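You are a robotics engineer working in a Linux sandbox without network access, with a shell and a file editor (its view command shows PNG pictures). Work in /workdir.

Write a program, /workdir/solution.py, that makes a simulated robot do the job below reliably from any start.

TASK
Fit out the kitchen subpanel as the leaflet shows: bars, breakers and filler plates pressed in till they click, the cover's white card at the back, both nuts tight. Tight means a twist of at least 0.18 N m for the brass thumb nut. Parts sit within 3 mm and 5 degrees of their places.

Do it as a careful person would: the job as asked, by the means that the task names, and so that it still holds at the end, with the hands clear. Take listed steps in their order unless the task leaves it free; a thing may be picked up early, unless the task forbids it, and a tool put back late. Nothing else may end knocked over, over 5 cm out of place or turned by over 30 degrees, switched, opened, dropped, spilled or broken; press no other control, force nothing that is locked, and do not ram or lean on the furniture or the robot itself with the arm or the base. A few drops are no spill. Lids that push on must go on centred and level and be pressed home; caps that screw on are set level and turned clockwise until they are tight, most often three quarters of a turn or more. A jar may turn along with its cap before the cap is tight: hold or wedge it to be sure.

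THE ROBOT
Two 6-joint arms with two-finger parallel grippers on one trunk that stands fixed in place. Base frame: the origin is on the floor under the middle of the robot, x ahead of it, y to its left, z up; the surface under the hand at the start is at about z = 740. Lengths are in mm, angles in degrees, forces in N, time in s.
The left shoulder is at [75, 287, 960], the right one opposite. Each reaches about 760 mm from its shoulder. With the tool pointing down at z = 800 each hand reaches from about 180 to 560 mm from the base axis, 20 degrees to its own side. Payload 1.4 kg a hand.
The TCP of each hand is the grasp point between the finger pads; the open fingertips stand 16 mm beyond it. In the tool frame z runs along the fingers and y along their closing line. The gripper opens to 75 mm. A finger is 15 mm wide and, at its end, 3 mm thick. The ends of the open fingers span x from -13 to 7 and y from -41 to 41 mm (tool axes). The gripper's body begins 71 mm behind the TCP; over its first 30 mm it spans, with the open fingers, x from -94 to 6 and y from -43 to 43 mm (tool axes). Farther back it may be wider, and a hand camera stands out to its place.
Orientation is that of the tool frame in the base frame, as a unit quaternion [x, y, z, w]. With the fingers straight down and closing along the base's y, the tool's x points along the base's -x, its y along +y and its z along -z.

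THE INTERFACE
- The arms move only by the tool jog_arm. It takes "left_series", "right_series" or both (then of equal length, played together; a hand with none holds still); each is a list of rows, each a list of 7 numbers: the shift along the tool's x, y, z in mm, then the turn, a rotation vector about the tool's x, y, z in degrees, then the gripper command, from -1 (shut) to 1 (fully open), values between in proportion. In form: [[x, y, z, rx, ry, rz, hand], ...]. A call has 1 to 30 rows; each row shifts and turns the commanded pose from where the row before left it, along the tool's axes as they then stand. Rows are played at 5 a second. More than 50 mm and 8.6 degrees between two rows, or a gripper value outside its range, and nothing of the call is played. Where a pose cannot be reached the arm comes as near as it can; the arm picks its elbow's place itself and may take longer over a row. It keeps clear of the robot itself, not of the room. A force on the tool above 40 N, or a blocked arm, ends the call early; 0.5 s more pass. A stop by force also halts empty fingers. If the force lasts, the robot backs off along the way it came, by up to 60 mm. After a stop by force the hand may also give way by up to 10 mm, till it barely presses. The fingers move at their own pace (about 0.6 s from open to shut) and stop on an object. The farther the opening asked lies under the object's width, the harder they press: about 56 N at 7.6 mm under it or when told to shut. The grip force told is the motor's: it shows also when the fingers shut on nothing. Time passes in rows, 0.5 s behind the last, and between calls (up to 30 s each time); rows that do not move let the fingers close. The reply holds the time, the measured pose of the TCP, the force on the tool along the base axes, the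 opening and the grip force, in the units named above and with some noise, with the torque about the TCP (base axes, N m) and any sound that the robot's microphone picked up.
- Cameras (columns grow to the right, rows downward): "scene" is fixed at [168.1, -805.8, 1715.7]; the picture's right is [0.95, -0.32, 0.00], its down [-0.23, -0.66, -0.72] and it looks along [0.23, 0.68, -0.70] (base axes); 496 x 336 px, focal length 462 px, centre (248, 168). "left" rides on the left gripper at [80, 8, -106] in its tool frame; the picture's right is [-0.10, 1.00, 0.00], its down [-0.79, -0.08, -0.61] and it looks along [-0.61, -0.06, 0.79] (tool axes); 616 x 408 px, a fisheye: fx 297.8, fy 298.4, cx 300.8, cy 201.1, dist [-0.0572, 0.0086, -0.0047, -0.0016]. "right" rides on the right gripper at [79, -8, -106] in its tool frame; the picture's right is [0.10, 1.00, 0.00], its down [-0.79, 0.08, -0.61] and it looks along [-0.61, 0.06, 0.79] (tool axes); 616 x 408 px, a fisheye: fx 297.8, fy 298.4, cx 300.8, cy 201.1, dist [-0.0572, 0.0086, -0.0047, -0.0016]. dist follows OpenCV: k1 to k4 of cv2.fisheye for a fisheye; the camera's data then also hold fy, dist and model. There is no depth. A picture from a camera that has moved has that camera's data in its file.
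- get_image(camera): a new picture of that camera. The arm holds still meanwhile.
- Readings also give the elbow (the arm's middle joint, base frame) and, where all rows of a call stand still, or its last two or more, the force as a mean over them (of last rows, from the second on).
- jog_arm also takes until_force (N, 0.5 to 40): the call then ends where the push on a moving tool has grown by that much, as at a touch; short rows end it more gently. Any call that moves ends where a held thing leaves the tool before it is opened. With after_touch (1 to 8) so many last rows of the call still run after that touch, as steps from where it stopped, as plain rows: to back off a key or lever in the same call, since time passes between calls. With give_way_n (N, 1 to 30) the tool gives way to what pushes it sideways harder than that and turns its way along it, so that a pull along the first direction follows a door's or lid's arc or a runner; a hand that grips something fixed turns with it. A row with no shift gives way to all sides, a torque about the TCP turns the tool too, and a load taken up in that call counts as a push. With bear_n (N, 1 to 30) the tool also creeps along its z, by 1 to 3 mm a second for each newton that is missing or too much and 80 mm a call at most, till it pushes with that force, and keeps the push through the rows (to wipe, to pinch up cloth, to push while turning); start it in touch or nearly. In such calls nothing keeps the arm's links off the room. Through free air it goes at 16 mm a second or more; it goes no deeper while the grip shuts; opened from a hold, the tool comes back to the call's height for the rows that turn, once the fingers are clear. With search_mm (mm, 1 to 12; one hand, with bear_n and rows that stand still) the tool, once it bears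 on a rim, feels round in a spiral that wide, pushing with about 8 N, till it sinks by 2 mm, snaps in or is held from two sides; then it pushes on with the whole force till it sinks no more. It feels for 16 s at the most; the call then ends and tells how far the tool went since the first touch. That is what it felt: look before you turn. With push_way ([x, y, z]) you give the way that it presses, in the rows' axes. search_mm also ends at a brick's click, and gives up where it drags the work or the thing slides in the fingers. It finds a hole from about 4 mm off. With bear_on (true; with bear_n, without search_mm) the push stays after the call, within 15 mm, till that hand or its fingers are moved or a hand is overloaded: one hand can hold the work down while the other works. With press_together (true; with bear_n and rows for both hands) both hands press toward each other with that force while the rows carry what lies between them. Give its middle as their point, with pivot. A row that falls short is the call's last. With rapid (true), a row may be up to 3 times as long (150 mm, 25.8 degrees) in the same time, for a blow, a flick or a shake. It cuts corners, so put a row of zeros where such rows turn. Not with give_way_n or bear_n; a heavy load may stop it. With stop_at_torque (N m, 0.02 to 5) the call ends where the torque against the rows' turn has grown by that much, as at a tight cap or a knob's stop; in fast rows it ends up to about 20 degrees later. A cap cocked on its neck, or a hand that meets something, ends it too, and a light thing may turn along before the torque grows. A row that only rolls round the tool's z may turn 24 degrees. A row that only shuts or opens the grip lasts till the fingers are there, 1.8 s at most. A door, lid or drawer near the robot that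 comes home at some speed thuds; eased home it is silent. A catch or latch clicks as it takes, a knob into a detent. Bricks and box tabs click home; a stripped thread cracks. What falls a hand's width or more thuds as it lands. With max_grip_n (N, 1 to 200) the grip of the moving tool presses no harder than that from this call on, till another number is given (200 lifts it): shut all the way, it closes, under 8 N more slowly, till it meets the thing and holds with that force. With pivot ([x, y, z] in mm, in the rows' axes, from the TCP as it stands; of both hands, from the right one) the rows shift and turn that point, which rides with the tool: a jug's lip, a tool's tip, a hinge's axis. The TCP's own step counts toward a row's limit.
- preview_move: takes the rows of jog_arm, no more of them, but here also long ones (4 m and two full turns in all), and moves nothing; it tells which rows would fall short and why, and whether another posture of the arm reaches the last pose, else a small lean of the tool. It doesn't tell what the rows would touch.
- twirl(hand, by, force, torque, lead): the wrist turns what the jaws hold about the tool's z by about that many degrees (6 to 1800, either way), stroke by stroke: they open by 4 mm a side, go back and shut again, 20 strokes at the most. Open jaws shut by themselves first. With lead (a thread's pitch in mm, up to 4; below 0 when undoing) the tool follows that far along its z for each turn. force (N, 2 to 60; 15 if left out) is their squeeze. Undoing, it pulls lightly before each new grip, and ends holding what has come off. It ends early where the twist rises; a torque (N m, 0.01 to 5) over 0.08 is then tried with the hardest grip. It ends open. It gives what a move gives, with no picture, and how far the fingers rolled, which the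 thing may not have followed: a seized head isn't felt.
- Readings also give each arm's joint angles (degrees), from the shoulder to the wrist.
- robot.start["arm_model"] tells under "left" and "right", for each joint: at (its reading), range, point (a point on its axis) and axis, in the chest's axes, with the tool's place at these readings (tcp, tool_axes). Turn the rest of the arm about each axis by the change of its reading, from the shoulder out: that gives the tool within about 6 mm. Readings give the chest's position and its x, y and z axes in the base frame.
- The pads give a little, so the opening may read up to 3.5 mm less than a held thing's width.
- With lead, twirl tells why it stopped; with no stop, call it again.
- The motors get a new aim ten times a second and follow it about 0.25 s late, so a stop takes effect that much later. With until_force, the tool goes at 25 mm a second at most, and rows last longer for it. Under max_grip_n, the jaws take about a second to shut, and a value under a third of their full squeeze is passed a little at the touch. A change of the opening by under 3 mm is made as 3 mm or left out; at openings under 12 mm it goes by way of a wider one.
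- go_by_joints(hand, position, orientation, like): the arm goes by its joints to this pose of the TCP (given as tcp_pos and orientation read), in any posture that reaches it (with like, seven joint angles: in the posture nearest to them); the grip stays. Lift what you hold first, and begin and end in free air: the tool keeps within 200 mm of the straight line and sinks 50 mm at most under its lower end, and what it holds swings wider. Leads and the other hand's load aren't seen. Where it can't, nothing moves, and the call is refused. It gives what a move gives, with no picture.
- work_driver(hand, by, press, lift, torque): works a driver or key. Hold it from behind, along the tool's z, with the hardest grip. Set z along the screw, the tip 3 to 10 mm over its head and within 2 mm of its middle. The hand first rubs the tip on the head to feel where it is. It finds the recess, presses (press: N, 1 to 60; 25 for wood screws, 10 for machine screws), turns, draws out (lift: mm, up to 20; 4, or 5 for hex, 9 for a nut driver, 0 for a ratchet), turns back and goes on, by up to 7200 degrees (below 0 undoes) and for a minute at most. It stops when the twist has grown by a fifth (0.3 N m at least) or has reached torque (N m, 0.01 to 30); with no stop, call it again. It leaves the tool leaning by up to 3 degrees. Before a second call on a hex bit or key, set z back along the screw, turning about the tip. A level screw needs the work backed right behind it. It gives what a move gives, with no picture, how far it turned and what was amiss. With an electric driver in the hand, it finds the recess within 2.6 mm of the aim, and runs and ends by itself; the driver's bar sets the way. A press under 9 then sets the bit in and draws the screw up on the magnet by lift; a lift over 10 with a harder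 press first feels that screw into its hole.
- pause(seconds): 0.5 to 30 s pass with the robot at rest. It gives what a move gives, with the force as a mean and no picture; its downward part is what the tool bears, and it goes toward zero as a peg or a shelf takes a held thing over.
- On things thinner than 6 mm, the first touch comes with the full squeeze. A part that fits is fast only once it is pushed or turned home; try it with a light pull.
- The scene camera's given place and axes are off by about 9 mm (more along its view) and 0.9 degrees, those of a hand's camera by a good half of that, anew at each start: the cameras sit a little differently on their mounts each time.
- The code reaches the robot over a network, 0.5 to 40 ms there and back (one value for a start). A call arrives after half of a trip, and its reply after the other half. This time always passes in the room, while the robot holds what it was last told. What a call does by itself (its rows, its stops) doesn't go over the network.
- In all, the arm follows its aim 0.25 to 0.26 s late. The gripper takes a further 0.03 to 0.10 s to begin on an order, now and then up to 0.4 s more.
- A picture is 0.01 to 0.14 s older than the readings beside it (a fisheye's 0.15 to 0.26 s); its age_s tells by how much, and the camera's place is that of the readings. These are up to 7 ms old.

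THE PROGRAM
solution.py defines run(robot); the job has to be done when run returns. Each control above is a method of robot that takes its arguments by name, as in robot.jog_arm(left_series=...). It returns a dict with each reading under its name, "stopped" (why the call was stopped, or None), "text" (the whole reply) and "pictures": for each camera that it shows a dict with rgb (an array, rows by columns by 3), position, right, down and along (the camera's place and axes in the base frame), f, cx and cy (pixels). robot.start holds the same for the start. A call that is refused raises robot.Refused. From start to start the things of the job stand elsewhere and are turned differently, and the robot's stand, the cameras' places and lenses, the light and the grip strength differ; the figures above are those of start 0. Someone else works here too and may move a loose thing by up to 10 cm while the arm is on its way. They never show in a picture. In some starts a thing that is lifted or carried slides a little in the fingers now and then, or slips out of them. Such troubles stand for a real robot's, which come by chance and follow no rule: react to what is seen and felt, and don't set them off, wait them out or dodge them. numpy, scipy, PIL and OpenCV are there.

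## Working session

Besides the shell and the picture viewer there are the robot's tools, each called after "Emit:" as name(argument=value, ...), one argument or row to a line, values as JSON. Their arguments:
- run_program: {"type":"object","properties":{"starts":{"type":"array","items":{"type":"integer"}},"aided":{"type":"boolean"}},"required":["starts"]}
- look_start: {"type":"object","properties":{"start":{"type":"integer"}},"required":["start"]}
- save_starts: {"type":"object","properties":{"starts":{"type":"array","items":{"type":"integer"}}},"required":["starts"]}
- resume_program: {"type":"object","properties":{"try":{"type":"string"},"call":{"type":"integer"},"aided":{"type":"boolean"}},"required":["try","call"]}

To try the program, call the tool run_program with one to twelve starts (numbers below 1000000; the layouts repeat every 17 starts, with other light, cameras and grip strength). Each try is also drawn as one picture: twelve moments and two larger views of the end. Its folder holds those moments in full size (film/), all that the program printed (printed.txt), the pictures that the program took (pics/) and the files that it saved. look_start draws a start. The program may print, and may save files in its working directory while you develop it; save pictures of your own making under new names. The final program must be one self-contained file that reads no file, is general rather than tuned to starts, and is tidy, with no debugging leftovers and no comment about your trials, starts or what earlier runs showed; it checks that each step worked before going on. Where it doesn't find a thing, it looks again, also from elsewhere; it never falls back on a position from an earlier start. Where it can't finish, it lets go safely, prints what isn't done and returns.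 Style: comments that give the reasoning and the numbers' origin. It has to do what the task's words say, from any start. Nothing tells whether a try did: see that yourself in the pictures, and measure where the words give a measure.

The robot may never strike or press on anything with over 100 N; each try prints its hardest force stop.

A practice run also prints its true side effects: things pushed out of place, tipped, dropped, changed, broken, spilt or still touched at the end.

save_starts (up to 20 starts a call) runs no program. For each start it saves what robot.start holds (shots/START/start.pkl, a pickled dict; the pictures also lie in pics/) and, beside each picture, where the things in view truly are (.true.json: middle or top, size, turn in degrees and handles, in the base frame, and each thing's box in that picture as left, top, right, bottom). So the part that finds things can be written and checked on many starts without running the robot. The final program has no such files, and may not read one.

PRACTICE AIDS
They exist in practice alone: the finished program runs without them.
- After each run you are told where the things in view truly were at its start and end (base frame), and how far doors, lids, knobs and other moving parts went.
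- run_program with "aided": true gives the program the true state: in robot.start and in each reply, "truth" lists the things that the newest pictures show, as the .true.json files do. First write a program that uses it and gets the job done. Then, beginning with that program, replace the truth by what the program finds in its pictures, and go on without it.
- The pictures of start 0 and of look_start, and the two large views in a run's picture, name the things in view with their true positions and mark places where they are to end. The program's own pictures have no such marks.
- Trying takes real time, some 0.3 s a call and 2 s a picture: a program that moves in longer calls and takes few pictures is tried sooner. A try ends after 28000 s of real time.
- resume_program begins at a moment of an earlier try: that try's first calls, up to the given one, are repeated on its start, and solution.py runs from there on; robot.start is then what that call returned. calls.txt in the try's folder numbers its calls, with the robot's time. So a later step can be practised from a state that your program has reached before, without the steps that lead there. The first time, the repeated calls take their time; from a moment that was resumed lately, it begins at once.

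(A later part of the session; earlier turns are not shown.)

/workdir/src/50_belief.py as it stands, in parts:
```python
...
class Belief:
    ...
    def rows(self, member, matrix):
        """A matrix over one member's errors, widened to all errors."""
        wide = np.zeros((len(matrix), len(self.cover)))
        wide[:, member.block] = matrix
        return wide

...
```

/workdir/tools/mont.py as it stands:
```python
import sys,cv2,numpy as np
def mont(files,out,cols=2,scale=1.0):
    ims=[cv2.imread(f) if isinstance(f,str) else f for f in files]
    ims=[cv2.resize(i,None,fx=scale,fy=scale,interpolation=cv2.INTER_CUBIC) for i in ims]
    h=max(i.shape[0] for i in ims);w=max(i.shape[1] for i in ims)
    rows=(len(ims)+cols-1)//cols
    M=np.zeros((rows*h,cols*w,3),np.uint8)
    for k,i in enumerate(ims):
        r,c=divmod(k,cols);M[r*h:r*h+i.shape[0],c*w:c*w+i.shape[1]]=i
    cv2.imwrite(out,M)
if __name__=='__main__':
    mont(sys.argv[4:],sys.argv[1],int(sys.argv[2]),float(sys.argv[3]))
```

```bash
cd /workdir; cat src/40_vision.py src/45_search.py
```

```text
# ---------------------------------------------------------------------------------------------
# Pictures
# ---------------------------------------------------------------------------------------------

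# A colour is told by ln(red / green), ln(blue / green) and ln(brightness), less the bench top's,
# which takes out the camera's tint and exposure. These are the materials' means, measured so.
COLOURS = np.array([
    [0, 0, 0], [0, 0, -0.05], [-0.04, 0.06, 0.05], [-0.05, 0.17, -1.1], [-0.11, 0.23, -0.28], [-0.09, 0.19, 0.17],
    [-0.06, 0.16, -0.25], [0.4, -0.15, -0.65], [0.12, -0.38, -0.38], [0.75, 0.12, -0.72], [-0.55, -0.23, -0.76],
    [-0.4, 0.66, -0.55], [0.06, -0.9, -0.38],
])
BENCH_COLOUR = np.array([0.13, -0.24, 5.0])  # its usual value, where the estimate starts
GRIPPER_OUTLINE = np.array([(110, 285), (500, 285), (500, 350), (450, 408), (160, 408), (110, 350)])  # in pixels


def colour_features(image):
    logs = np.log(image + 8)
    return np.dstack([logs[..., 0] - logs[..., 1], logs[..., 2] - logs[..., 1], logs.mean(-1)])


def material_scores(features):
    """Per pixel and material, the log likelihood less that of the likeliest material."""
    scores = np.zeros(features.shape[:2] + (len(COLOURS),), np.float32)
    warm = np.array([0.035, -0.05, -0.2])  # shade is lit by the wood, so it is darker and warmer
    for material in range(WOOD, len(COLOURS)):
        pale = np.append(COLOURS[material, :2] - COLOURS[GREY, :2], 0) * 0.2  # gloss and print wash a colour out
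        cover = np.diag([0.03, 0.03, 0.3]) ** 2 + np.outer(warm, warm) + np.outer(pale, pale)
        whiten = np.linalg.inv(np.linalg.cholesky(cover))
        off = cv2.transform(features, np.c_[whiten, -whiten @ COLOURS[material]].astype(np.float32))
        squares = cv2.transform(off * off, np.ones((1, 3), np.float32))
        scores[..., material] = np.log(np.linalg.det(whiten)) - 5 * np.log1p(squares / 7)  # Student's t
    scores[..., 1:] -= scores[..., 1:].max(-1, keepdims=True)
    return np.maximum(scores, -6)


class View:
    """One picture of a hand camera, with what the arm read when it was taken."""

    def __init__(self, picture, arm):
        self.arm, self.opening, self.slack = arm, arm.opening, arm.slack.copy()
        axes = Rotation.from_matrix(np.array([picture["right"], picture["down"], picture["along"]]).T).as_matrix()
        self.read = make_pose(axes, picture["position"]) @ inverse(arm.given_mount)
        self.angles = joint_angles(arm.base, self.read)
        self.focal, self.centre = np.float32([[picture["f"], picture["fy"]], [picture["cx"], picture["cy"]]])
        self.lens = np.float32([*picture["dist"][::-1], 1])
        self.image = cv2.GaussianBlur(picture["rgb"].astype(np.float32), (0, 0), 0.6)
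        rows, columns = np.indices(self.image.shape[:2])
        clear = (np.hypot(columns - self.centre[0], rows - self.centre[1]) < 290).astype(np.uint8)  # the image circle
        cv2.fillPoly(clear, [GRIPPER_OUTLINE.astype(np.int32)], 0)
        self.clear = cv2.erode(clear, np.ones((7, 7), np.uint8), borderValue=0) > 0
        features = colour_features(self.image)
        arm.learn_bench_colour(features[self.clear][::7])
        self.scores = material_scores(features - arm.bench_colour.astype(np.float32))

    @property
    def pose(self):
        return self.arm.true_pose(self.read, self.slack) @ self.arm.mount

    def grid(self):
        """Rays through every other pixel."""
        rows, columns = self.clear.shape
        return np.float32(self.rays(np.mgrid[0.5:columns:2, 0.5:rows:2].T.reshape(-1, 2)))

    def fingers(self):
        """The fingers in the camera's frame."""
        return [Body(shape, inverse(self.arm.mount) @ pose) for shape, pose in finger_poses(self.opening)]

    def project(self, points):
        """Pixels of points in the camera's frame (OpenCV's fisheye model)."""
        radius = np.hypot(points[..., 0], points[..., 1]) + 1e-9
        angle = np.minimum(np.arctan2(radius, points[..., 2]), 1.3)
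        return self.centre + self.focal * points[..., :2] * (angle * np.polyval(self.lens, angle**2) / radius)[..., None]

    def rays(self, pixels):
        flat = (pixels - self.centre) / self.focal
        angle = radius = np.linalg.norm(flat, axis=-1, keepdims=True) + 1e-9
        for _ in range(6):
            angle = np.minimum(radius / np.polyval(self.lens, angle**2), 1.3)
        return np.concatenate([flat / radius * np.sin(angle), np.cos(angle)], -1)

    def cells(self, pixels):
        """Row and column indices of pixels, kept inside the picture."""
        cells = np.clip(np.rint(pixels).astype(int), 0, np.array(self.clear.shape[::-1]) - 1)
        return cells[..., 1], cells[..., 0]


class Edges:
    """The points on a body's edges that a view should show, with the materials on either side.

    The body and the others, which hide it or lie behind it, are given in the camera's frame.
    """

    def __init__(self, view, body, others, most=400):
        shape, rotation = body.shape, body.pose[:3, :3]
        points = carry(body.pose, shape.points)
        facing = np.einsum("nki,ni->nk", shape.normals @ rotation.T, points) < 0
        smooth = facing.all(1) & (np.einsum("ni,ni->n", *shape.normals.transpose(1, 0, 2)) > 0.6)
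        pixels = view.project(points)
        chosen = np.flatnonzero(facing.any(1) & ~smooth & view.clear[view.cells(pixels)])
        chosen = np.random.default_rng(0).permutation(chosen)[: 2 * most]
        points, pixels, depth = points[chosen], pixels[chosen], np.linalg.norm(points[chosen], axis=1)
        run = view.project(points + shape.tangents[chosen] @ rotation.T) - pixels
        across = unit(run[:, ::-1] * (-1, 1))
        # Rays just beside the edge tell whether it shows; those 2 px off, whether another edge blurs it.
        beside = view.rays(pixels + np.array([-2.2, -0.4, 0.4, 2.2])[:, None, None] * across)
        hit, index, material, normal = (
            values.reshape(4, len(chosen), *values.shape[1:])
            for values in cast(np.zeros(3), beside.reshape(-1, 3), [body, *others])
        )
        alike = (material[1:] == material[:-1]) & (index[1:] == index[:-1])
        alike &= (np.sum(normal[1:] * normal[:-1], -1) > 0.6) | (index[1:] < 0)
        shown = ((index[1:3] == 0) & (np.abs(hit[1:3] - depth) < 4)).any(0) & (hit[1:3].min(0) > depth - 4)
        shown &= ~alike[1] | (np.abs(hit[1] - hit[2]) > 5)
        shown &= np.linalg.norm(run, axis=1) * depth / view.focal[0] > 0.3  # not seen end on
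        self.view, self.samples, self.pixels, self.across = view, chosen[shown], pixels[shown], across[shown]
        self.materials, self.depth, points = material[1:3, shown], depth[shown], points[shown]
        self.trust = np.where((alike[0] & alike[2])[shown], 1.0, 0.35)
        self.trust *= np.where(self.materials[0] == self.materials[1], 0.4, 1.0)  # told by shading alone
        self.line = np.unique(shape.ends[self.samples] @ (10000, 1), return_inverse=True)[1]
        # Pixels across the edge for each mm of shift and radian of turn round the body's middle.
        self.pull = np.stack([((view.project(points + 0.01 * axis) - self.pixels) * self.across).sum(1)
                              for axis in rotation.T], 1) / 0.01
        self.jacobian = np.hstack([self.pull, np.cross(shape.points[self.samples] - shape.middle, self.pull)])

    def scan(self, reach):
        """Offsets across the edges, every half pixel, how edge-like (0 to 1) each is, and its exact place."""
        offsets = np.arange(-reach - 1, reach + 1.1, 0.5)
        line = self.pixels[:, None] + offsets[:, None] * self.across[:, None]
        along = self.across[:, None, ::-1] * (-1, 1)
        colours = sum(cv2.remap(self.view.image, (line + k * along).astype(np.float32), None, cv2.INTER_LINEAR,
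                                borderMode=cv2.BORDER_REPLICATE) for k in (-1, 0, 1)) / 3
        slope = np.linalg.norm(colours[:, 2:] - colours[:, :-2], axis=2)
        before, slope, after = slope[:, :-2], slope[:, 1:-1], slope[:, 2:]
        offsets, line = offsets[2:-2], line[:, 2:-2]
        places = offsets + 0.25 * (before - after) / np.minimum(before - 2 * slope + after, -1e-6)
        strength = slope**2 / (slope**2 + 50) * ((slope >= before) & (slope > after))  # grain gives slopes up to 4
        fit = [[self.view.scores[(*self.view.cells(line + side * self.across[:, None]), material[:, None])]
                for material in self.materials] for side in (-2, 2)]
        right_way = fit[0][0] + fit[1][1] - fit[0][1] - fit[1][0]
        strength *= np.exp(0.17 * (fit[0][0] + fit[1][1]) + 0.3 * np.clip(right_way, -3, 0))
        return offsets, strength, places


def search_step(edges, offsets, strength, mean, cover):
    """The step that lays the most edge points on edges, by sampling ever closer round the best."""
    random = np.random.default_rng(1)
    root, weight = np.linalg.cholesky(cover), edges.trust * min(0.5, 120 / edges.trust.sum())
    base, pixels = edges.jacobian @ mean, edges.jacobian @ root
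    centre, scatter = np.zeros(6), 1.4 * np.eye(6)
    for _ in range(7):
        blur = max(0.7, 0.25 * np.sqrt(np.mean(np.sum((pixels @ scatter) ** 2, 1))))
        table = blur_peaks(strength, blur)
        trials = centre + random.standard_normal((500, 6)) @ scatter.T
        trials[0] = centre
        columns = np.clip(np.rint((base + trials @ pixels.T - offsets[0]) * 2).astype(int), 0, len(offsets) - 1)
        worth = table[np.arange(len(base)), columns] @ weight - 0.25 * np.sum(trials**2, 1)
        best = trials[np.argsort(-worth)[:20]]
        centre, scatter = best.mean(0), np.linalg.cholesky(1.5 * np.cov(best.T) + 1e-6 * np.eye(6))
    return mean + root @ centre


def blur_peaks(strength, blur):
    """Each peak widened to a tent of its own height, falling to nothing over about 2.5 blurs."""
    table, fall = strength.copy(), np.exp(-0.35 / blur)
    for k in range(1, table.shape[1]):
        np.maximum(table[:, k], fall * table[:, k - 1], out=table[:, k])
        np.maximum(table[:, -k - 1], fall * table[:, -k], out=table[:, -k - 1])
    return table


class Fit:
    """A body laid onto the edges of a picture, starting from a pose whose error has a known covariance.

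    step is the correction in the body's frame; information and pull are the normal equations that
    the picture adds; match is the share of the expected edges that were found, and size their number.
    """

    def __init__(self, view, body, others, cover, sift=None):
        self.step, self.match, self.size = np.zeros(6), 0.0, 0.0
        self.information, self.pull = np.zeros((6, 6)), np.zeros(6)
        stiffness, doubt = np.linalg.inv(cover), cover
        for _ in range(4):
            edges = Edges(view, Body(body.shape, body.pose @ nudge(self.step, body.shape.middle)), others)
            if sift:
                edges.trust *= sift(edges)
            if edges.trust.sum() < 4:
                self.match = self.size = 0.0
                return
            scatter = np.sqrt(np.einsum("ni,ij,nj->n", edges.jacobian, doubt, edges.jacobian))
            offsets, strength, places = edges.scan(int(np.clip(3 * np.percentile(scatter, 80) + 2, 4, 26)))
            step = np.zeros(6)
            if np.percentile(scatter, 80) > 1.0:
                step = search_step(edges, offsets, strength, step, doubt)
            step = self.refine(edges, strength, places, step, stiffness)
            self.step = step_of(nudge(self.step) @ nudge(step))
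            self.edges = edges
            if np.percentile(np.abs(edges.jacobian @ step), 90) < 1.0:
                break
            doubt = np.linalg.inv(stiffness + self.information / 30)
        self.surprise = self.step @ stiffness @ self.step

    def refine(self, edges, strength, places, step, stiffness):
        jacobian, rows = edges.jacobian, np.arange(len(strength))
        # The points of one edge share its error (0.2 px, and 0.2 mm in the model), so an edge counts as two.
        variance = 0.2**2 + (0.2 * edges.view.focal[0] / edges.depth) ** 2
        for width in (1.6, 1.2, 0.9, 0.7, 0.6, 0.6):
            off = places - (jacobian @ step)[:, None]
            nearest = (strength / (1 + (off / width / 1.5) ** 2)).argmax(1)
            found, off = strength[rows, nearest], off[rows, nearest]
            weight = edges.trust * found / (1 + (off / width) ** 2) ** 2
            weight /= 0.3**2 + variance * np.bincount(edges.line, weight)[edges.line] / 2
            self.information = jacobian.T @ (jacobian * weight[:, None])
            self.pull = jacobian.T @ (weight * off) + self.information @ (self.step + step)
            step = np.linalg.solve(self.information + stiffness, self.pull) - self.step
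        self.size = edges.trust.sum()
        self.match = edges.trust @ (found / (1 + (off / 1.2) ** 4)) / self.size
        self.off, self.weight = off, weight
        return step


# ---------------------------------------------------------------------------------------------
# Finding a thing anywhere: guess many poses, and keep the one whose colours explain the most
# ---------------------------------------------------------------------------------------------


@functools.cache
class Dots:
    """About so many points on a shape's outside. Small patches of a colour tell the most, so they get more."""

    WAYS = carry(turn(Z, 137.5 * np.arange(200)) @ turn(Y, np.degrees(np.arccos(np.linspace(1, -1, 200)))), (0, 0, 1))

    def __init__(self, shape, count):
        materials, corners, normals = (np.array(column) for column in zip(*shape.faces))
        areas = np.linalg.norm(np.cross(corners[:, 1] - corners[:, 0], corners[:, 2] - corners[:, 0]), axis=1) / 2
        face = np.searchsorted(np.cumsum(areas) / areas.sum(), (np.arange(12000) + 0.5) / 12000)
        points = np.einsum("nk,nki->ni", np.random.default_rng(0).dirichlet((1, 1, 1), len(face)), corners[face])
        outside = (shape.distance(points + 0.02 * normals[face]) > 0) & (materials[face] != ANY)
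        points, normals, materials = points[outside], normals[face[outside]], materials[face[outside]]
        # Of these many, take again and again the one that is farthest from all taken; it stands for those nearest to it.
        density = np.bincount(materials)[materials, None] ** -0.2
        places = np.float32(np.c_[np.c_[points, normals * shape.radius / np.sqrt(count) * 3] * density, 1000 * materials])
        kept, apart, nearest = [], np.full(len(places), np.inf), np.zeros(len(places), int)
        for number in range(count):
            kept.append(apart.argmax())
            squares = np.einsum("ni,ni->n", *[places - places[kept[-1]]] * 2)
            nearest[squares < apart], apart = number, np.minimum(apart, squares)
        share = np.bincount(nearest)
        middles = np.transpose([np.bincount(nearest, column) / share for column in points.T])
        middles -= normals[kept] * np.sum((middles - points[kept]) * normals[kept], 1, keepdims=True)
        self.points, self.normals, self.materials = np.float32(middles), np.float32(normals[kept]), materials[kept]
        self.areas, self.middle = np.float32(share * areas.sum() / len(face)), shape.middle
        self.open = np.ones((len(self.WAYS), len(kept)), np.float32)  # for a camera 350 mm away in each of the ways
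        for row, camera in zip(self.open, shape.middle + 350 * self.WAYS):
            front = np.sum((camera - self.points) * self.normals, 1) > 0
            rays = self.points[front] - camera
            row[front] = shape.cast(camera, unit(rays))[0] > np.linalg.norm(rays, axis=1) - 0.5

    def unhidden(self, cameras):
        """How far each dot is clear of the shape's other parts, for cameras at these places in its frame."""
        weights = np.maximum(np.float32(unit(cameras - self.middle) @ self.WAYS.T) - 0.965, 0)  # ways within 15 degrees
        used = weights.any(0)
        return cv2.gemm(weights[:, used] / weights.sum(1, keepdims=True), self.open[used], 1, None, 0)


class Evidence:
    """What a view shows of a kind of thing, beyond the bare wood and the bodies that are placed already."""

    POOR = -3.5  # all scores below this count alike: the pixel shows something else

    def __init__(self, view, bodies, kind):
        self.view, self.pose = view, view.pose
        rows, columns = view.clear.shape
        bodies = [Body(body.shape, inverse(self.pose) @ body.pose) for body in bodies] + view.fingers()
        depth, index, material, _ = cast(np.zeros(3), view.grid, bodies)
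        material[(index < 0) | (material == PLY)] = WOOD
        depth, material = (cv2.resize(np.float32(values).reshape(rows // 2, -1), (columns, rows), interpolation=cv2.INTER_NEAREST)
                           for values in (depth, material))
        self.depth, self.backdrop = view.clear * depth, np.full((rows, columns), self.POOR, np.float32)
        for stuff in (WOOD, PLY, *np.unique(material[::2, ::2]).astype(int)):
            near = cv2.dilate(np.uint8(material == (WOOD if stuff == PLY else stuff)), np.ones((3, 3), np.uint8)) > 0
            self.backdrop[near] = np.maximum(self.backdrop[near], view.scores[near, stuff])
        if not kind.large:  # patches of its colour that are far larger than the thing are floor or furniture
            window, open_ = [int(4 * kind.shape.radius * view.focal[0] / max(self.pose[Z, 3] - TABLE, 100))] * 2, self.depth > 150
            excess = np.maximum(view.scores[..., kind.key] - self.backdrop, 0) * open_
            self.backdrop += np.minimum(excess, 1.5 * cv2.blur(excess, window) / (cv2.blur(np.float32(open_), window) + 0.05))

    def gains(self, points, materials):
        """How much better these materials at these points (camera frame) fit than the backdrop; which of them show."""
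        rows, columns = self.view.cells(self.view.project(points))
        shown = self.depth[rows, columns] > np.sqrt(np.einsum("...i,...i", points, points)) - 4
        scores = np.maximum(self.view.scores[rows, columns, materials], np.float32(self.POOR))
        return shown * (scores - self.backdrop[rows, columns]), shown

    def worth(self, poses, dots):
        """For each pose of a shape, the gains summed over the pixels that it covers, and their number."""
        poses = np.float32(inverse(self.pose) @ poses)
        points = carry(poses, dots.points)
        cameras = inverse(poses)[:, :3, 3]
        facing = np.maximum(cameras @ dots.normals.T - np.sum(dots.points * dots.normals, 1), 0)
        pixels = facing * dots.areas * dots.unhidden(cameras) * self.view.focal[0] ** 2
        pixels /= np.einsum("kni,kni->kn", points, points) ** 1.5
        gains, shown = self.gains(points, dots.materials)
        return np.array([(gains * pixels).sum(1), (shown * pixels).sum(1)])


def worth(evidence, poses, dots):
    return sum(piece.worth(poses, dots) for piece in evidence)


def in_work_area(points):
    """Ahead of the robot's own table, and no farther from it than the leaflet stands."""
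    return (points[..., X] > 170) & (points[..., X] < 900) & (np.abs(points[..., Y]) < 850)


def guesses(evidence, kind, floors, count=2000):
    """Poses at rest on one of these floors that put a spot of the kind's key colour on a pixel of that colour."""
    random, dots = np.random.default_rng(0), Dots(kind.shape, 400)
    spots, normals = dots.points[dots.materials == kind.key], dots.normals[dots.materials == kind.key]
    cameras, rays = [], []
    for piece in evidence:
        score = piece.view.scores[..., kind.key]
        rows, columns = np.nonzero((score > -1) & (score > piece.backdrop + 1) & (piece.depth > 0))
        rays.append(piece.view.rays(np.c_[columns, rows]) @ piece.pose[:3, :3].T)
        cameras.append(np.tile(piece.pose[:3, 3], (len(rows), 1)))
    cameras, rays = np.vstack(cameras), np.vstack(rays)
    usable = np.flatnonzero((rays[:, Z] < -0.2) & in_work_area(cameras + rays * (TABLE + 20 - cameras[:, Z:]) / rays[:, Z:]))
    if not len(usable):
        return np.zeros((0, 4, 4))
    pixel, spot, rest = (random.choice(among, 20 * count) for among in (usable, len(spots), len(kind.rests)))
    cameras, rays, poses = cameras[pixel], rays[pixel], turn(Z, random.uniform(0, 360, 20 * count)) @ kind.rests[rest]
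    spots, normals = (np.einsum("nij,nj->ni", poses[:, :3, :3], values[spot]) for values in (spots, normals))
    heights = spots[:, Z] + poses[:, Z, 3] + random.choice(floors, 20 * count)
    points = cameras + rays * ((heights - cameras[:, Z]) / rays[:, Z])[:, None]
    poses[:, :3, 3] = points - spots
    # The spot has to face the camera, and the other views should show its colour at that point too.
    agree = sum(piece.gains(carry(inverse(piece.pose), points), kind.key)[0] for piece in evidence)
    agree = np.where((np.sum(normals * rays, 1) < 0) & in_work_area(points), agree, -np.inf)
    return poses[np.argsort(-agree * random.uniform(0.3, 1, len(agree)))[:count]]


def climb(evidence, shape, pose, cover, dots=400, trials=80, rounds=6):
    """The pose that explains the most, within about this covariance, by sampling ever closer round the best."""
    random, root = np.random.default_rng(0), np.linalg.cholesky(cover)
    centre, scatter = np.zeros(6), np.eye(6)
    for _ in range(rounds):
        steps = centre + random.standard_normal((trials, 6)) @ scatter.T
        gain, pixels = worth(evidence, pose @ nudge(steps @ root.T, shape.middle), Dots(shape, dots))
        best = steps[np.argsort(0.004 * pixels.mean() * np.sum(steps**2, 1) - gain)[: trials // 7]] - centre
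        # Scatter is taken round the old centre, so that it stays wide along the way that it is going.
        centre, scatter = centre + best.mean(0), np.linalg.cholesky(0.8 * best.T @ best / len(best) + 0.2 * scatter @ scatter.T)
    return pose @ nudge(root @ centre, shape.middle)


def ranked(evidence, shape, poses, dots):
    """The poses and their gains, the best first."""
    gains = worth(evidence, np.array(poses), Dots(shape, dots))[0]
    return np.array(poses)[np.argsort(-gains)], -np.sort(-gains)


def unlike(kind, poses, most):
    """Indices of the first so many poses that differ clearly from all before them."""
    left, picked = np.arange(len(poses)), []
    while len(left) and len(picked) < most:
        picked.append(left[0])
        left = left[~kind.alike(poses[left], poses[left[0]])]
    return picked


def nearest_views(evidence, shape, pose, most=6):
    pixels = np.array([piece.worth(pose[None], Dots(shape, 120))[1, 0] for piece in evidence])
    return [evidence[k] for k in np.argsort(-pixels)[: np.clip(np.count_nonzero(pixels), 1, most)]]


def candidates(evidence, kind, poses):
    """Breed from these poses; gives the few that explain nearly the most, with their gains."""
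    random, shape, root = np.random.default_rng(0), kind.shape, np.linalg.cholesky(kind.slack)
    poses = ranked(evidence, shape, poses, 120)[0]
    for scale in (1.2, 1.0, 0.8, 0.6):
        parents = poses[unlike(kind, poses, 16)]
        poses = parents[:, None] @ nudge(random.standard_normal((len(parents), 24, 6)) @ root.T * scale, shape.middle)
        # A box looks much the same after a quarter or half turn, so the best is tried in all such ways.
        poses = ranked(evidence, shape, [*parents, *poses.reshape(-1, 4, 4), *parents[0] @ kind.turns], 120)[0]
    poses, gains = ranked(evidence, shape, poses[unlike(kind, poses, 8)], 400)
    poses = [climb(nearest_views(evidence, shape, pose), shape, pose, kind.slack / 2)
             for pose in poses[gains >= gains[0] - abs(gains[0]) / 3][:5]]
    best = ranked(evidence, shape, poses, 1200)[0][0]
    poses, gains = ranked(evidence, shape, [*poses, *best @ kind.turns], 1200)
    return [(poses[k], gains[k]) for k in unlike(kind, poses, 5) if gains[k] >= gains[0] - abs(gains[0]) / 7]
```

```bash
cd /workdir; cat src/50_belief.py src/60_arm.py src/70_world.py
```

```text
# ---------------------------------------------------------------------------------------------
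# What is known: one Kalman filter over the arms' errors and the poses of all things
# ---------------------------------------------------------------------------------------------


class Belief:
    """Joint covariance of its members' errors. Each member keeps its own estimate and can correct it."""

    def __init__(self):
        self.cover, self.members = np.zeros((0, 0)), []

    def join(self, member, cover):
        member.block = slice(len(self.cover), len(self.cover) + len(cover))
        self.cover = np.pad(self.cover, (0, len(cover)))
        self.cover[member.block, member.block] = cover
        self.members.append(member)

    def snapshot(self):
        return self.cover.copy(), [dict(vars(member)) for member in self.members]

    def restore(self, snapshot):
        self.cover = snapshot[0].copy()
        for member, state in zip(self.members, snapshot[1]):
            vars(member).update(state)

    def rows(self, member, matrix):
        """A matrix over one member's errors, widened to all errors."""
        wide = np.zeros((len(matrix), len(self.cover)))
        wide[:, member.block] = matrix
        return wide

    def redefine(self, member, rows, noise):
        """The member's errors become these combinations of all errors, plus new noise."""
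        self.cover[member.block] = rows @ self.cover
        self.cover[:, member.block] = self.cover @ rows.T
        self.loosen(member, noise)

    def loosen(self, member, noise):
        self.cover[member.block, member.block] += noise

    def doubt(self, rows):
        return rows @ self.cover @ rows.T

    def update(self, rows, information, pull):
        """Take in a measurement of rows @ errors, given by its normal equations."""
        shared = self.cover @ rows.T
        gain = shared @ np.linalg.inv(np.eye(len(rows)) + information @ rows @ shared)
        self.cover -= gain @ information @ shared.T
        self.cover = (self.cover + self.cover.T) / 2
        correction = gain @ pull
        for member in self.members:
            member.correct(correction[member.block])

    def measure(self, rows, values, deviations):
        information = np.diag(1 / np.broadcast_to(deviations, len(rows)) ** 2)
        self.update(rows, information, information @ values)


class Thing:
    """A thing of the job. It rests in the room, or rides on a parent: an arm or another thing."""

    def __init__(self, belief, name, kind):
        self.belief, self.name, self.kind, self.shape = belief, name, kind, kind.shape
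        self.parent, self.local = None, None  # no pose until it is found
        belief.join(self, np.eye(6))

    @property
    def pose(self):
        return self.local if self.parent is None else self.parent.pose @ self.local

    @property
    def middle(self):
        return carry(self.pose, self.shape.middle)

    def correct(self, step):
        if self.local is not None:
            self.local = self.local @ nudge(step, self.shape.middle)

    def twist_map(self, about):
        return twist_map(self.pose @ shift(*self.shape.middle), about)

    def twist_rows(self, about):
        """How the errors move the thing, as a step round a base point."""
        rows = self.belief.rows(self, self.twist_map(about))
        return rows if self.parent is None else rows + self.parent.twist_rows(about)

    def rows_from(self, other):
        """How the errors move the thing, in its own frame, as seen from an arm or another thing."""
        middle = self.middle
        rows = self.twist_rows(middle) - (0 if other is None else other.twist_rows(middle))
        return np.linalg.solve(self.twist_map(middle), rows)

    def put(self, local, parent, cover):
        """Start anew from this pose."""
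        self.local, self.parent = local, parent
        self.belief.redefine(self, self.belief.rows(self, np.zeros((6, 6))), cover)

    def hand_over(self, parent, noise):
        """From now on it rides on another parent (None: it rests)."""
        self.belief.redefine(self, self.rows_from(parent), noise)
        self.local = self.pose if parent is None else inverse(parent.pose) @ self.pose
        self.parent = parent

    def lay(self, up, height):
        """It is known to lie flat, with this axis of its own up and its middle at that height."""
        rows, up = self.twist_rows(self.middle), self.pose[:3, :3] @ up
        self.belief.measure(rows[2:5], [height - self.middle[Z], up[Y], -up[X]], [0.2, 0.004, 0.004])


# ---------------------------------------------------------------------------------------------
# The arms
# ---------------------------------------------------------------------------------------------

# The motors' readings miss the true joint angles by an offset, by sag under gravity and by play in
# the gears. The sizes come from fitting this model to camera poses seen in pictures.
BACKLASH = np.array([0.15, 0.04, 0.06, 0.1, 0.08, 0.4])  # degrees that a joint trails its motor
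PLAY = np.array([0.1, 0.05, 0.06, 0.1, 0.1, 0.25])  # what is left of the play, degrees
LINK_MASSES = (0.0, 1.2, 1.0, 0.35, 0.35, 0.7)  # kg, rough: they only scale the sag
LINK_MIDDLES = ((0, 0, 0), (0, 0, 132), (122, 0, 30), (0, 0, 0), (0, 0, 0), (-4, 0, -56))
OFFSETS, LOOSE, SAG, BASE, TIP = slice(0, 6), slice(6, 12), slice(12, 18), slice(18, 24), slice(24, 27)


class Arm:
    """One arm: its errors as far as they are known, and its moves, given as true poses of the tool."""

    def __init__(self, robot, side, belief):
        self.robot, self.side, self.belief, self.base = robot, side, belief, arm_base(side)
        s = SIDES[side]  # the camera's place in the tool frame, from the robot's description
        axes = [[-0.0975 * s, -0.787, -0.6093], [0.9952, -0.0777 * s, -0.0592 * s], [-0.0008 * s, -0.612, 0.7908]]
        self.mount = self.given_mount = make_pose(Rotation.from_matrix(axes).as_matrix(), (79.6, 7.9 * s, -105.7))
        self.bench_colour, self.pictures_taken = BENCH_COLOUR.copy(), 0
        self.errors, self.slack, self.held, self.grip = np.zeros(27), np.zeros(6), None, 1.0
        self.errors[SAG][3] = 0.8
        belief.join(self, np.diag(np.r_[
            [0.8, 1.0, 1.0, 2.5, 2.0, 3.5], PLAY, [0.001, 0.05, 0.15, 0.4, 0.4, 0.001],
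            [9, 6, 7], np.radians([0.25, 0.3, 0.001]), [0.7, 0.7, 0.7]] ** 2))
        self.angles = None
        self.take_reading(robot.start)

    # ----- where it truly is

    def torques(self, frames):
        """Gravity's torque on each joint, N m."""
        weights = [(carry(frame, middle), mass) for frame, middle, mass in zip(frames, LINK_MIDDLES, LINK_MASSES)]
        return np.array([
            sum(np.cross(point - frame[:3, 3], (0, 0, -9.81e-3 * mass)) for point, mass in weights[k:]) @ frame[:3, axis]
            for k, (frame, axis) in enumerate(zip(frames, JOINT_AXES))])

    def true_pose(self, read, slack):
        angles, errors = joint_angles(self.base, read), self.errors
        sag = errors[SAG] * self.torques(joint_frames(self.base, angles))
        angles = angles + errors[OFFSETS] + errors[LOOSE] + sag - BACKLASH * slack
        return joint_frames(self.base @ nudge(errors[BASE]), angles)[-1] @ FLANGE @ shift(*errors[TIP])

    @property
    def pose(self):
        if self.known_pose is None:
            self.known_pose = self.true_pose(self.read, self.slack)
        return self.known_pose

    def correct(self, step):
        self.errors = self.errors + step
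        self.known_pose = None

    def twist_rows(self, about):
        frames = joint_frames(self.base, self.angles + self.errors[OFFSETS])
        joints = np.radians([twist_map(frame, about)[:, 3 + axis] for frame, axis in zip(frames, JOINT_AXES)]).T
        return self.belief.rows(self, np.hstack([
            joints, joints, joints * self.torques(frames), twist_map(self.base, about), twist_map(self.pose, about)[:, :3]]))

    def take_reading(self, reply):
        self.read = make_pose(Rotation.from_quat(reply[self.side + "_orientation"]).as_matrix(), reply[self.side + "_tcp_pos"])
        self.opening, self.force = reply[self.side + "_grip_width"], np.array(reply[self.side + "_ft_force"])
        self.reply = reply
        self.pass_through(joint_angles(self.base, self.read))

    def pass_through(self, angles):
        """A joint that has moved trails its motor, its play is drawn anew, and the model drifts a little."""
        if self.angles is not None:
            moved = angles - self.angles
            self.slack = np.clip(self.slack + moved / np.maximum(BACKLASH, 0.15), -1, 1)
            keep, noise = np.ones(len(self.errors)), np.zeros(len(self.errors))
            keep[LOOSE] = 0.95 * np.exp(-np.abs(moved) / 1.5)
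            noise[LOOSE] = PLAY**2 * (1 - keep[LOOSE] ** 2)
            noise[OFFSETS] = 0.005**2 * np.abs(moved)
            self.errors = self.errors * keep
            self.belief.redefine(self, self.belief.rows(self, np.diag(keep)), np.diag(noise))
        self.angles, self.known_pose = angles, None

    def recall(self, read, slack):
        """Think the arm back to an earlier reading, or forward to the present one."""
        if gap(self.read, read)[0] > 0.5:
            self.pass_through(joint_angles(self.base, read))
            self.read, self.slack = read, slack

    def reading_for(self, pose):
        """What the motors have to read for the tool to be truly at this pose."""
        read = pose @ inverse(self.pose) @ self.read
        for _ in range(3):
            slack = np.clip(self.slack + (joint_angles(self.base, read) - self.angles) / np.maximum(BACKLASH, 0.15), -1, 1)
            read = read @ inverse(self.true_pose(read, slack)) @ pose
        return read

    def motor_angles(self, poses):
        """The same as joint angles, roughly (to half a degree) but for many poses at once."""
        return joint_angles(self.base @ nudge(self.errors[BASE]), poses) - self.errors[OFFSETS]

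    # ----- its camera

    def learn_bench_colour(self, features):
        """The bench fills much of every picture: follow the commonest colour near the last estimate."""
        colour = self.bench_colour
        for _ in range(4):
            bench = features[(np.abs(features - colour) < (0.06, 0.06, 1.0)).all(1)]
            if len(bench) < 1500:
                return
            colour = np.append(np.median(bench[:, :2], 0), np.percentile(bench[:, 2], 60))
        self.pictures_taken += 1
        self.bench_colour += (colour - self.bench_colour) / min(self.pictures_taken, 8)

    def picture(self):
        return View(self.robot.get_image(camera=self.side)["pictures"][self.side], self)

    def find_mount(self, views):
        """The camera sits some 4 mm and 0.3 degrees off its given place; the fingers' outline tells how."""
        half = views[0].opening / 2
        shape = Shape([(stuff, corners + (0, sign * half, 0)) for sign in (-1, 1) for stuff, corners in finger_solids(sign)], 1.5)
        rows = np.linalg.inv(twist_map(shift(*shape.middle), self.mount[:3, 3]))
        cover = rows @ spread(3.7, 0.3) @ rows.T

        def outline(edges):
            points = shape.points[edges.samples]
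            return (edges.materials == ANY).any(0) & (points[:, Z] > np.where(points[:, X] > 0, -42, -29))

        body = Body(shape, inverse(self.given_mount))
        best = max((Fit(view, body, [], cover, outline) for view in views), key=lambda fit: fit.match * fit.size)
        body.pose = body.pose @ nudge(best.step, shape.middle)
        fits = [Fit(view, body, [], cover / 100, outline) for view in views]
        stiffness = np.linalg.inv(cover)
        step = np.linalg.solve(stiffness + sum(fit.information for fit in fits),
                               sum(fit.pull for fit in fits) - stiffness @ best.step)
        self.mount = inverse(body.pose @ nudge(step, shape.middle))
        return best.match

    # ----- its moves

    def play(self, path, **options):
        """Play poses, as the motors read them, one to a row. Tells whether all were played."""
        path = [self.read, *path]
        steps = [step_of(inverse(a) @ b) for a, b in zip(path, path[1:])]
        rows = [[*step[:3].tolist(), *np.degrees(step[3:]).tolist(), self.grip] for step in steps]
        for first in range(0, len(rows), 30):
            self.take_reading(self.robot.jog_arm(**{self.side + "_series": rows[first:first + 30]}, **options))
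            if self.reply["stopped"]:
                return False
        return True

    @staticmethod
    def between(start, end, mm=40.0, degrees=7.0):
        """Poses on the straight way, no farther apart than that."""
        step = step_of(inverse(start) @ end)
        count = int(max(np.linalg.norm(step[:3]) / mm, np.degrees(np.linalg.norm(step[3:])) / degrees)) + 1
        return [start @ nudge(step * (k + 1) / count) for k in range(count)]

    def line(self, pose, mm=25.0, **options):
        path = self.between(self.read, self.reading_for(pose), mm)
        return self.play(path + path[-1:], **options)  # a still row, since pictures are a quarter second old

    def swing(self, pose):
        """Move with all joints turning evenly, which stays within reach wherever both ends are."""
        start, end = self.angles, joint_angles(self.base, self.reading_for(pose))
        for count in itertools.count(1):
            path = joint_frames(self.base, np.linspace(start, end, count + 1))[-1] @ FLANGE
            if all(np.less(gap(a, b), (45, 8)).all() for a, b in zip(path, path[1:])):
                return self.play([*path[1:], path[-1]])

    def set_opening(self, opening, **options):
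        self.grip = float(np.clip(opening / 37.5 - 1, -1, 1))
        return self.play([self.read] * 3, **options)


# ---------------------------------------------------------------------------------------------
# The work place
# ---------------------------------------------------------------------------------------------


class Kind:
    """A sort of thing: its shape, the colour that gives it away, the turns onto its other stable faces,
    and the turns round its z that leave it the same."""

    def __init__(self, solids, key, tips=(), sameness=(0,)):
        self.shape, self.key, self.sameness = Shape(solids), key, turn(Z, sameness)
        self.rests = np.array([shift(z=-carry(tip, self.shape.corners)[:, Z].min()) @ tip for tip in (np.eye(4), *tips)])
        self.large = self.shape.radius > 100
        # Large things lie flat on the bench; small ones may lean on the carrier or on each other.
        self.slack = spread([20, 20, 0.5], [0.1, 0.1, 8]) if self.large else spread(4, 9)
        turns = turn(Z, [180]) if self.large else make_pose(Rotation.create_group("O").as_matrix(), np.zeros((24, 3)))
        self.turns = shift(*self.shape.middle) @ turns @ shift(*-self.shape.middle)

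    def alike(self, poses, other):
        """Which of the poses are within a quarter of its size and 25 degrees of another."""
        close = np.linalg.norm(carry(poses, self.shape.middle) - carry(other, self.shape.middle), axis=-1) < self.shape.radius / 2
        traces = np.einsum("...ij,kij->...k", poses[..., :3, :3], (other @ self.sameness)[:, :3, :3])
        return close & (traces.max(-1) > 1 + 2 * np.cos(np.radians(25)))


BREAKERS = {"red": RED, "blue": BLUE, "green": GREEN, "yellow": YELLOW, "black": BLACK}
KINDS = {
    "enclosure": Kind(enclosure_solids(), GREY),
    "cover": Kind(cover_solids(), WHITE),
    "leaflet": Kind(leaflet_solids(), WHITE),
    **{f"{name} breaker": Kind(breaker_solids(colour, 2 if colour == BLACK else 1), colour,
                               [*turn(Y, [90, -90]), *turn(X, [90, -90])]) for name, colour in BREAKERS.items()},
    "carrier": Kind(carrier_solids(), PLY),
    "neutral bar": Kind(bar_solids(WHITE, STEEL, 56), WHITE, turn(X, [90]), (0, 180)),
    "ground bar": Kind(bar_solids(GREEN, COPPER, 40), GREEN, turn(X, [90]), (0, 180)),
    "filler": Kind(filler_solids(), WHITE, turn(Y, [90, 180]), (0, 180)),
    "nut": Kind(nut_solids(), BRASS, turn(Y, [53, 90, 180]), np.arange(0, 360, 15)),  # at 53 it rests on collar and head
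}
COUNTS = {"red breaker": 2, "blue breaker": 2, "filler": 2, "nut": 2}


GOOD_MATCH = 0.45  # true poses match 0.6 to 0.8 of their edges, chance ones under 0.4
Trial = collections.namedtuple("Trial", "match size belief")


class World:
    """The arms and the things, kept up to date from the pictures."""

    def __init__(self, robot):
        self.robot, self.belief = robot, Belief()
        self.arms = {side: Arm(robot, side, self.belief) for side in SIDES}
        self.things = [Thing(self.belief, name, kind) for name, kind in KINDS.items() for _ in range(COUNTS.get(name, 1))]
        self.enclosure, self.cover, self.carrier = (self.named(name)[0] for name in ("enclosure", "cover", "carrier"))

    def named(self, name):
        return [thing for thing in self.things if thing.name.endswith(name)]

    def found(self, but=None):
        return [thing for thing in self.things if thing.local is not None and thing is not but]

    def fit(self, view, thing, pose, cover):
        camera = inverse(view.pose)
        others = [Body(other.shape, camera @ other.pose) for other in self.found(thing)]
        return Fit(view, Body(thing.shape, camera @ pose), others + view.fingers(), cover + spread(0.1, 0.05))

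    def take_in(self, view, things=None):
        """Correct the belief by all things that the view shows, the largest in the picture first."""
        view.arm.recall(view.read, view.slack)
        fits, camera = {}, view.pose[:3, 3]
        for thing in sorted(things or self.found(), key=lambda t: np.linalg.norm(t.middle - camera) / t.shape.radius):
            self.belief.loosen(thing, spread(0.05, np.degrees(0.05 / thing.shape.radius)))  # the models' own error
            cover, distance = self.belief.doubt(thing.rows_from(view.arm)), np.linalg.norm(thing.middle - camera)
            starts = [(thing.pose, cover)]
            if thing.kind.large and np.sqrt(np.trace(cover[:3, :3])) > distance / 60:
                # With over 5 px of doubt an edge may be taken for its neighbour, so the colours have a say too.
                climbed = climb([Evidence(view, self.found(thing), thing.kind)], thing.shape, thing.pose, 2 * cover, 1200, 140, 12)
                narrow = np.linalg.inv(np.linalg.inv(cover) + np.linalg.inv(spread(4, 1.5)))
                starts += [(climbed, cover), (climbed, narrow), (thing.pose, narrow)]
            fit, pose = max(((self.fit(view, thing, *start), start[0]) for start in starts), key=lambda pair: pair[0].match)
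            fits[thing], start = fit, step_of(inverse(thing.pose) @ pose, thing.shape.middle)
            if fit.size > 12 and fit.match > (0.5 if len(starts) > 1 else 0.38) and fit.surprise < 60:
                self.belief.update(thing.rows_from(view.arm), fit.information, fit.pull + fit.information @ start)
        return fits

    def look(self, arm, things=None):
        self.view = arm.picture()
        return self.take_in(self.view, things)

    def trial(self, thing, pose, views, wide):
        """Suppose a thing to be at a pose and take in the views: how well its edges match, and the belief after that."""
        before, present = self.belief.snapshot(), [(arm, arm.read, arm.slack) for arm in self.arms.values()]
        thing.put(pose, None, wide)
        fits = [self.take_in(view, [thing])[thing] for view in views]
        for arm, read, slack in present:
            arm.recall(read, slack)
        after = self.belief.snapshot()
        self.belief.restore(before)
        size = sum(fit.size for fit in fits)
        return Trial(sum(fit.match * fit.size for fit in fits) / (size + 20), size, after)

    def choose(self, thing, options, views, wide):
        """Adopt the pose whose edges match best, with some regard for its colours' gain, if it matches well enough."""
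        trials = [self.trial(thing, pose, views, wide) for pose, _ in options]
        most = max(gain for _, gain in options)
        merits = [trial.match + gain / most + 0.04 * (pose[Z, Z] > 0.95) for trial, (pose, gain) in zip(trials, options)]
        best = trials[np.argmax(merits)]
        self.dbg.append(' '.join('%d/%d/%d/%d'%(100*t.match,t.size,100*g/most,np.degrees(np.arccos(P[2,2].clip(-1,1)))) for t,(P,g) in zip(trials,options)))
        if most <= 0 or best.match < GOOD_MATCH:
            return False
        self.belief.restore(best.belief)
        self.settle(thing)
        return True

    def settle(self, thing):
        """If a small thing seems to lie flat on the bench or the carrier's board, then it does so exactly."""
        doubt = np.diag(self.belief.doubt(thing.twist_rows(thing.middle))) ** 0.5
        for rest, floor in itertools.product(thing.kind.rests, (TABLE, TABLE + BOARD)):
            up, height = rest[Z, :3], floor + carry(rest, thing.shape.middle)[Z]
            lean = np.abs(thing.pose[:2, :3] @ up) / (3 * doubt[[4, 3]] + 1.3 / thing.shape.radius)
            if lean.max() < 1 and thing.pose[Z, :3] @ up > 0 and abs(height - thing.middle[Z]) < 3 * doubt[Z] + 2:
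                return thing.lay(up, height)

    def locate(self, thing, views, floors=(TABLE, TABLE + BOARD)):
        """Find a thing anywhere in these views."""
        kind, evidence = thing.kind, [Evidence(view, self.found(thing), thing.kind) for view in views]
        poses = guesses(evidence, kind, floors[:1] if kind.large else floors)
        for _ in range(3):
            if not len(poses):
                break
            options = candidates(evidence, kind, poses)
            near = [piece.view for piece in nearest_views(evidence, kind.shape, options[0][0], 7)]
            if self.choose(thing, options, near, kind.slack / 4):
                return True
            middle = carry(options[0][0], kind.shape.middle)
            poses = poses[np.linalg.norm(carry(poses, kind.shape.middle) - middle, axis=1) > kind.shape.radius]
        return False

    def locate_first(self, views):
        """Find the enclosure while the cameras may still be 5 degrees off, so that no two views agree on its place."""
        thing, options = self.enclosure, []
        for view in views:
            evidence = [Evidence(view, [], thing.kind)]
            poses = guesses(evidence, thing.kind, [TABLE])
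            if len(poses):
                options.append((*candidates(evidence, thing.kind, poses)[0], view))
        trials, doubts = [], self.belief.cover.copy()
        for pose, _, first in sorted(options, key=lambda option: -option[1])[:3]:
            views = sorted(views, key=lambda view: np.abs(view.angles - first.angles).sum() + 999 * (view.arm is not first.arm))
            trials.append((self.trial(thing, pose, views, 2 * thing.kind.slack), views))
        best, views = max(trials, key=lambda pair: pair[0].match)
        self.dbg.append(' '.join('%d/%d'%(100*t.match,t.size) for t,_ in trials))
        # Once more from the best estimates but with the first doubts, so that no early mistake lingers.
        self.belief.restore((doubts, best.belief[1]))
        best = self.trial(thing, shift(*thing.pose[:2, 3], TABLE) @ turn(Z, heading(thing.pose[:3, X])), views, 2 * thing.kind.slack)
        self.dbg.append('%d'%(100*best.match))
        self.belief.restore(best.belief)
        return best.match > GOOD_MATCH

    def locate_carrier(self, views):
        """The carrier is hardly told from the bench by colour, but the breakers that stand on it mark its cells."""
        standing = [thing.pose for thing in self.named("breaker") if thing.local is not None and thing.pose[Z, Z] > 0.97]
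        options = []
        for pose, cell, way in itertools.product(standing, CELLS, (90, -90)):
            pose = shift(*pose[:2, 3], TABLE) @ turn(Z, heading(pose[:3, X]) + way) @ shift(*-cell)
            apart = np.linalg.norm(carry(inverse(pose), np.array(standing)[:, :3, 3])[:, None, :2] - CELLS, axis=2)
            options.append((pose, 20 + np.exp(-((apart.min(1) / 8) ** 2)).sum()))
        options.sort(key=lambda option: -option[1])
        options = [(pose, gain) for k, (pose, gain) in enumerate(options)
                   if gain > options[0][1] - 1.2 and all(gap(pose, other)[0] > 15 for other, _ in options[:k])]
        return bool(options) and self.choose(self.carrier, options[:8], views, spread([5, 5, 0.3], [0.05, 0.05, 1.5]))
```

```bash
cd /workdir; cat tools/mk.sh tools/mkx.sh tools/sv.py tools/t12.py; python3 - <<'E'
import re,numpy as np
lay=None;rows={}
for f in ('v/d1.txt','v/d2.txt'):
    for l in open(f):
        if l.startswith('=='): lay=int(l.split()[-1]); rows[lay]=[]; continue
        m=re.search(r'# \[(.*?)\] yaw (\S+)/(\S+) tilt (\S+)/(\S+)',l)
        if m: rows[lay].append((l[:14].strip(),np.array(m.group(1).split(),float),*map(float,m.groups()[1:])))
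        elif 'leaflet' not in l: print(lay,l.strip()[:150])
for k,r in rows.items():
    med=np.median([x[1] for x in r],0)
    bad=[(x[0],(x[1]-med).round(0).tolist(),x[2:]) for x in r if np.linalg.norm(x[1]-med)>6 or abs(x[4]-x[5])>12]
    print(k,len(r),bad)
E
```

```text
#!/bin/bash
# concatenates the source modules into tools/sol.py
cat /workdir/src/[0-9]*.py > /workdir/tools/sol.py
#!/bin/bash
/workdir/tools/mk.sh; cat /workdir/tools/sol.py /workdir/tools/dev.py "$@" > /workdir/solution.py
import glob,pickle,os,sys
os.system('/workdir/tools/mk.sh');exec(open('/workdir/tools/sol.py').read());exec(open('/workdir/tools/dev.py').read())
log=print
from base import truth
class Fake:
    def __init__(s,st): s.start=st
def load(k):
    st,out=pickle.load(open(glob.glob('/workdir/runs/01[78]_start%d/survey.pkl'%(102+k))[0],'rb'))
    w=World(Fake(st));V=[]
    for side,p,op,sl in out:
        a=w.arms[side];a.opening,a.slack=op,sl;V.append(View(p,a))
    return w,V
def ortho(v,z=740,x0=100,x1=1100,y0=-700,y1=1100,s=2.5):
    xs,ys=np.meshgrid(np.arange(x1,x0,-s),np.arange(y1,y0,-s),indexing='ij');P=np.stack([xs,ys,xs*0+z],-1).reshape(-1,3)
    c=carry(inverse(v.pose),P);px=v.project(c);ok=v.clear[v.cells(px)]
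    return v.image[v.cells(px)].reshape(*xs.shape,3),(ok/np.linalg.norm(c,axis=1)).reshape(xs.shape)
exec(open('sv.py').read())
from mont import mont
def err(th,tr):
    c=[t for t in tr if tname(t['name'])==th.name]
    if not c: return ''
    t=min(c,key=lambda t:np.linalg.norm(t['centre']-th.middle))
    tilt=np.degrees(np.arccos(np.clip(th.pose[2,2],-1,1)))
    return '%s yaw %.0f/%.0f tilt %.0f/%.0f'%(th.middle-t['centre'],heading(th.pose[:3,0]),t['yaw'],tilt,t['tilt'])
for k in map(int,sys.argv[1:]):
    w,V=load(k);t0=time.time();tr=truth(k);print('== layout',k)
    for a in w.arms.values(): a.find_mount([v for v in V if v.arm is a][:4])
    for th in w.things:
        w.dbg=[]
        ok=w.locate_first(V) if th is w.enclosure else w.locate_carrier(V) if th is w.carrier else w.locate(th,V)
        if ok and th.pose[2,2]>.997 and not th.kind.large and 0: th.lay((0,0,1),TABLE+BOARD+th.shape.middle[2])
        print('%-14s'%th.name,'|'.join(w.dbg),'#',err(th,tr) if ok else 'MISSING','t%.0f'%(time.time()-t0),flush=True)
    pickle.dump([(t.name,t.local) for t in w.things],open('../v/det%d.pkl'%k,'wb'))
    mont([draw(w,V[i],1) for i in (0,1,3,4,5,7,9,10,11)],'../v/d%d.png'%k,3,1)
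0 16 []
1 16 []
2 16 []
3 16 []
4 16 [('ground bar', [4.0, -1.0, -5.0], (65.0, -115.0, 85.0, 78.0)), ('filler', [2.0, -2.0, 0.0], (90.0, -91.0, 15.0, 0.0))]
5 16 [('filler', [229.0, 178.0, 7.0], (-46.0, -90.0, 81.0, 0.0))]
6 16 []
7 16 [('cover', [-8.0, 1.0, -0.0], (-31.0, -32.0, 0.0, 0.0))]
8 16 []
9 16 []
10 16 []
11 16 [('cover', [-10.0, 3.0, -0.0], (-3.0, -4.0, 0.0, 0.0))]
12 16 []
13 16 []
14 16 []
15 16 []
16 16 [('cover', [-9.0, 2.0, -0.0], (-108.0, -109.0, 0.0, 0.0))]
```

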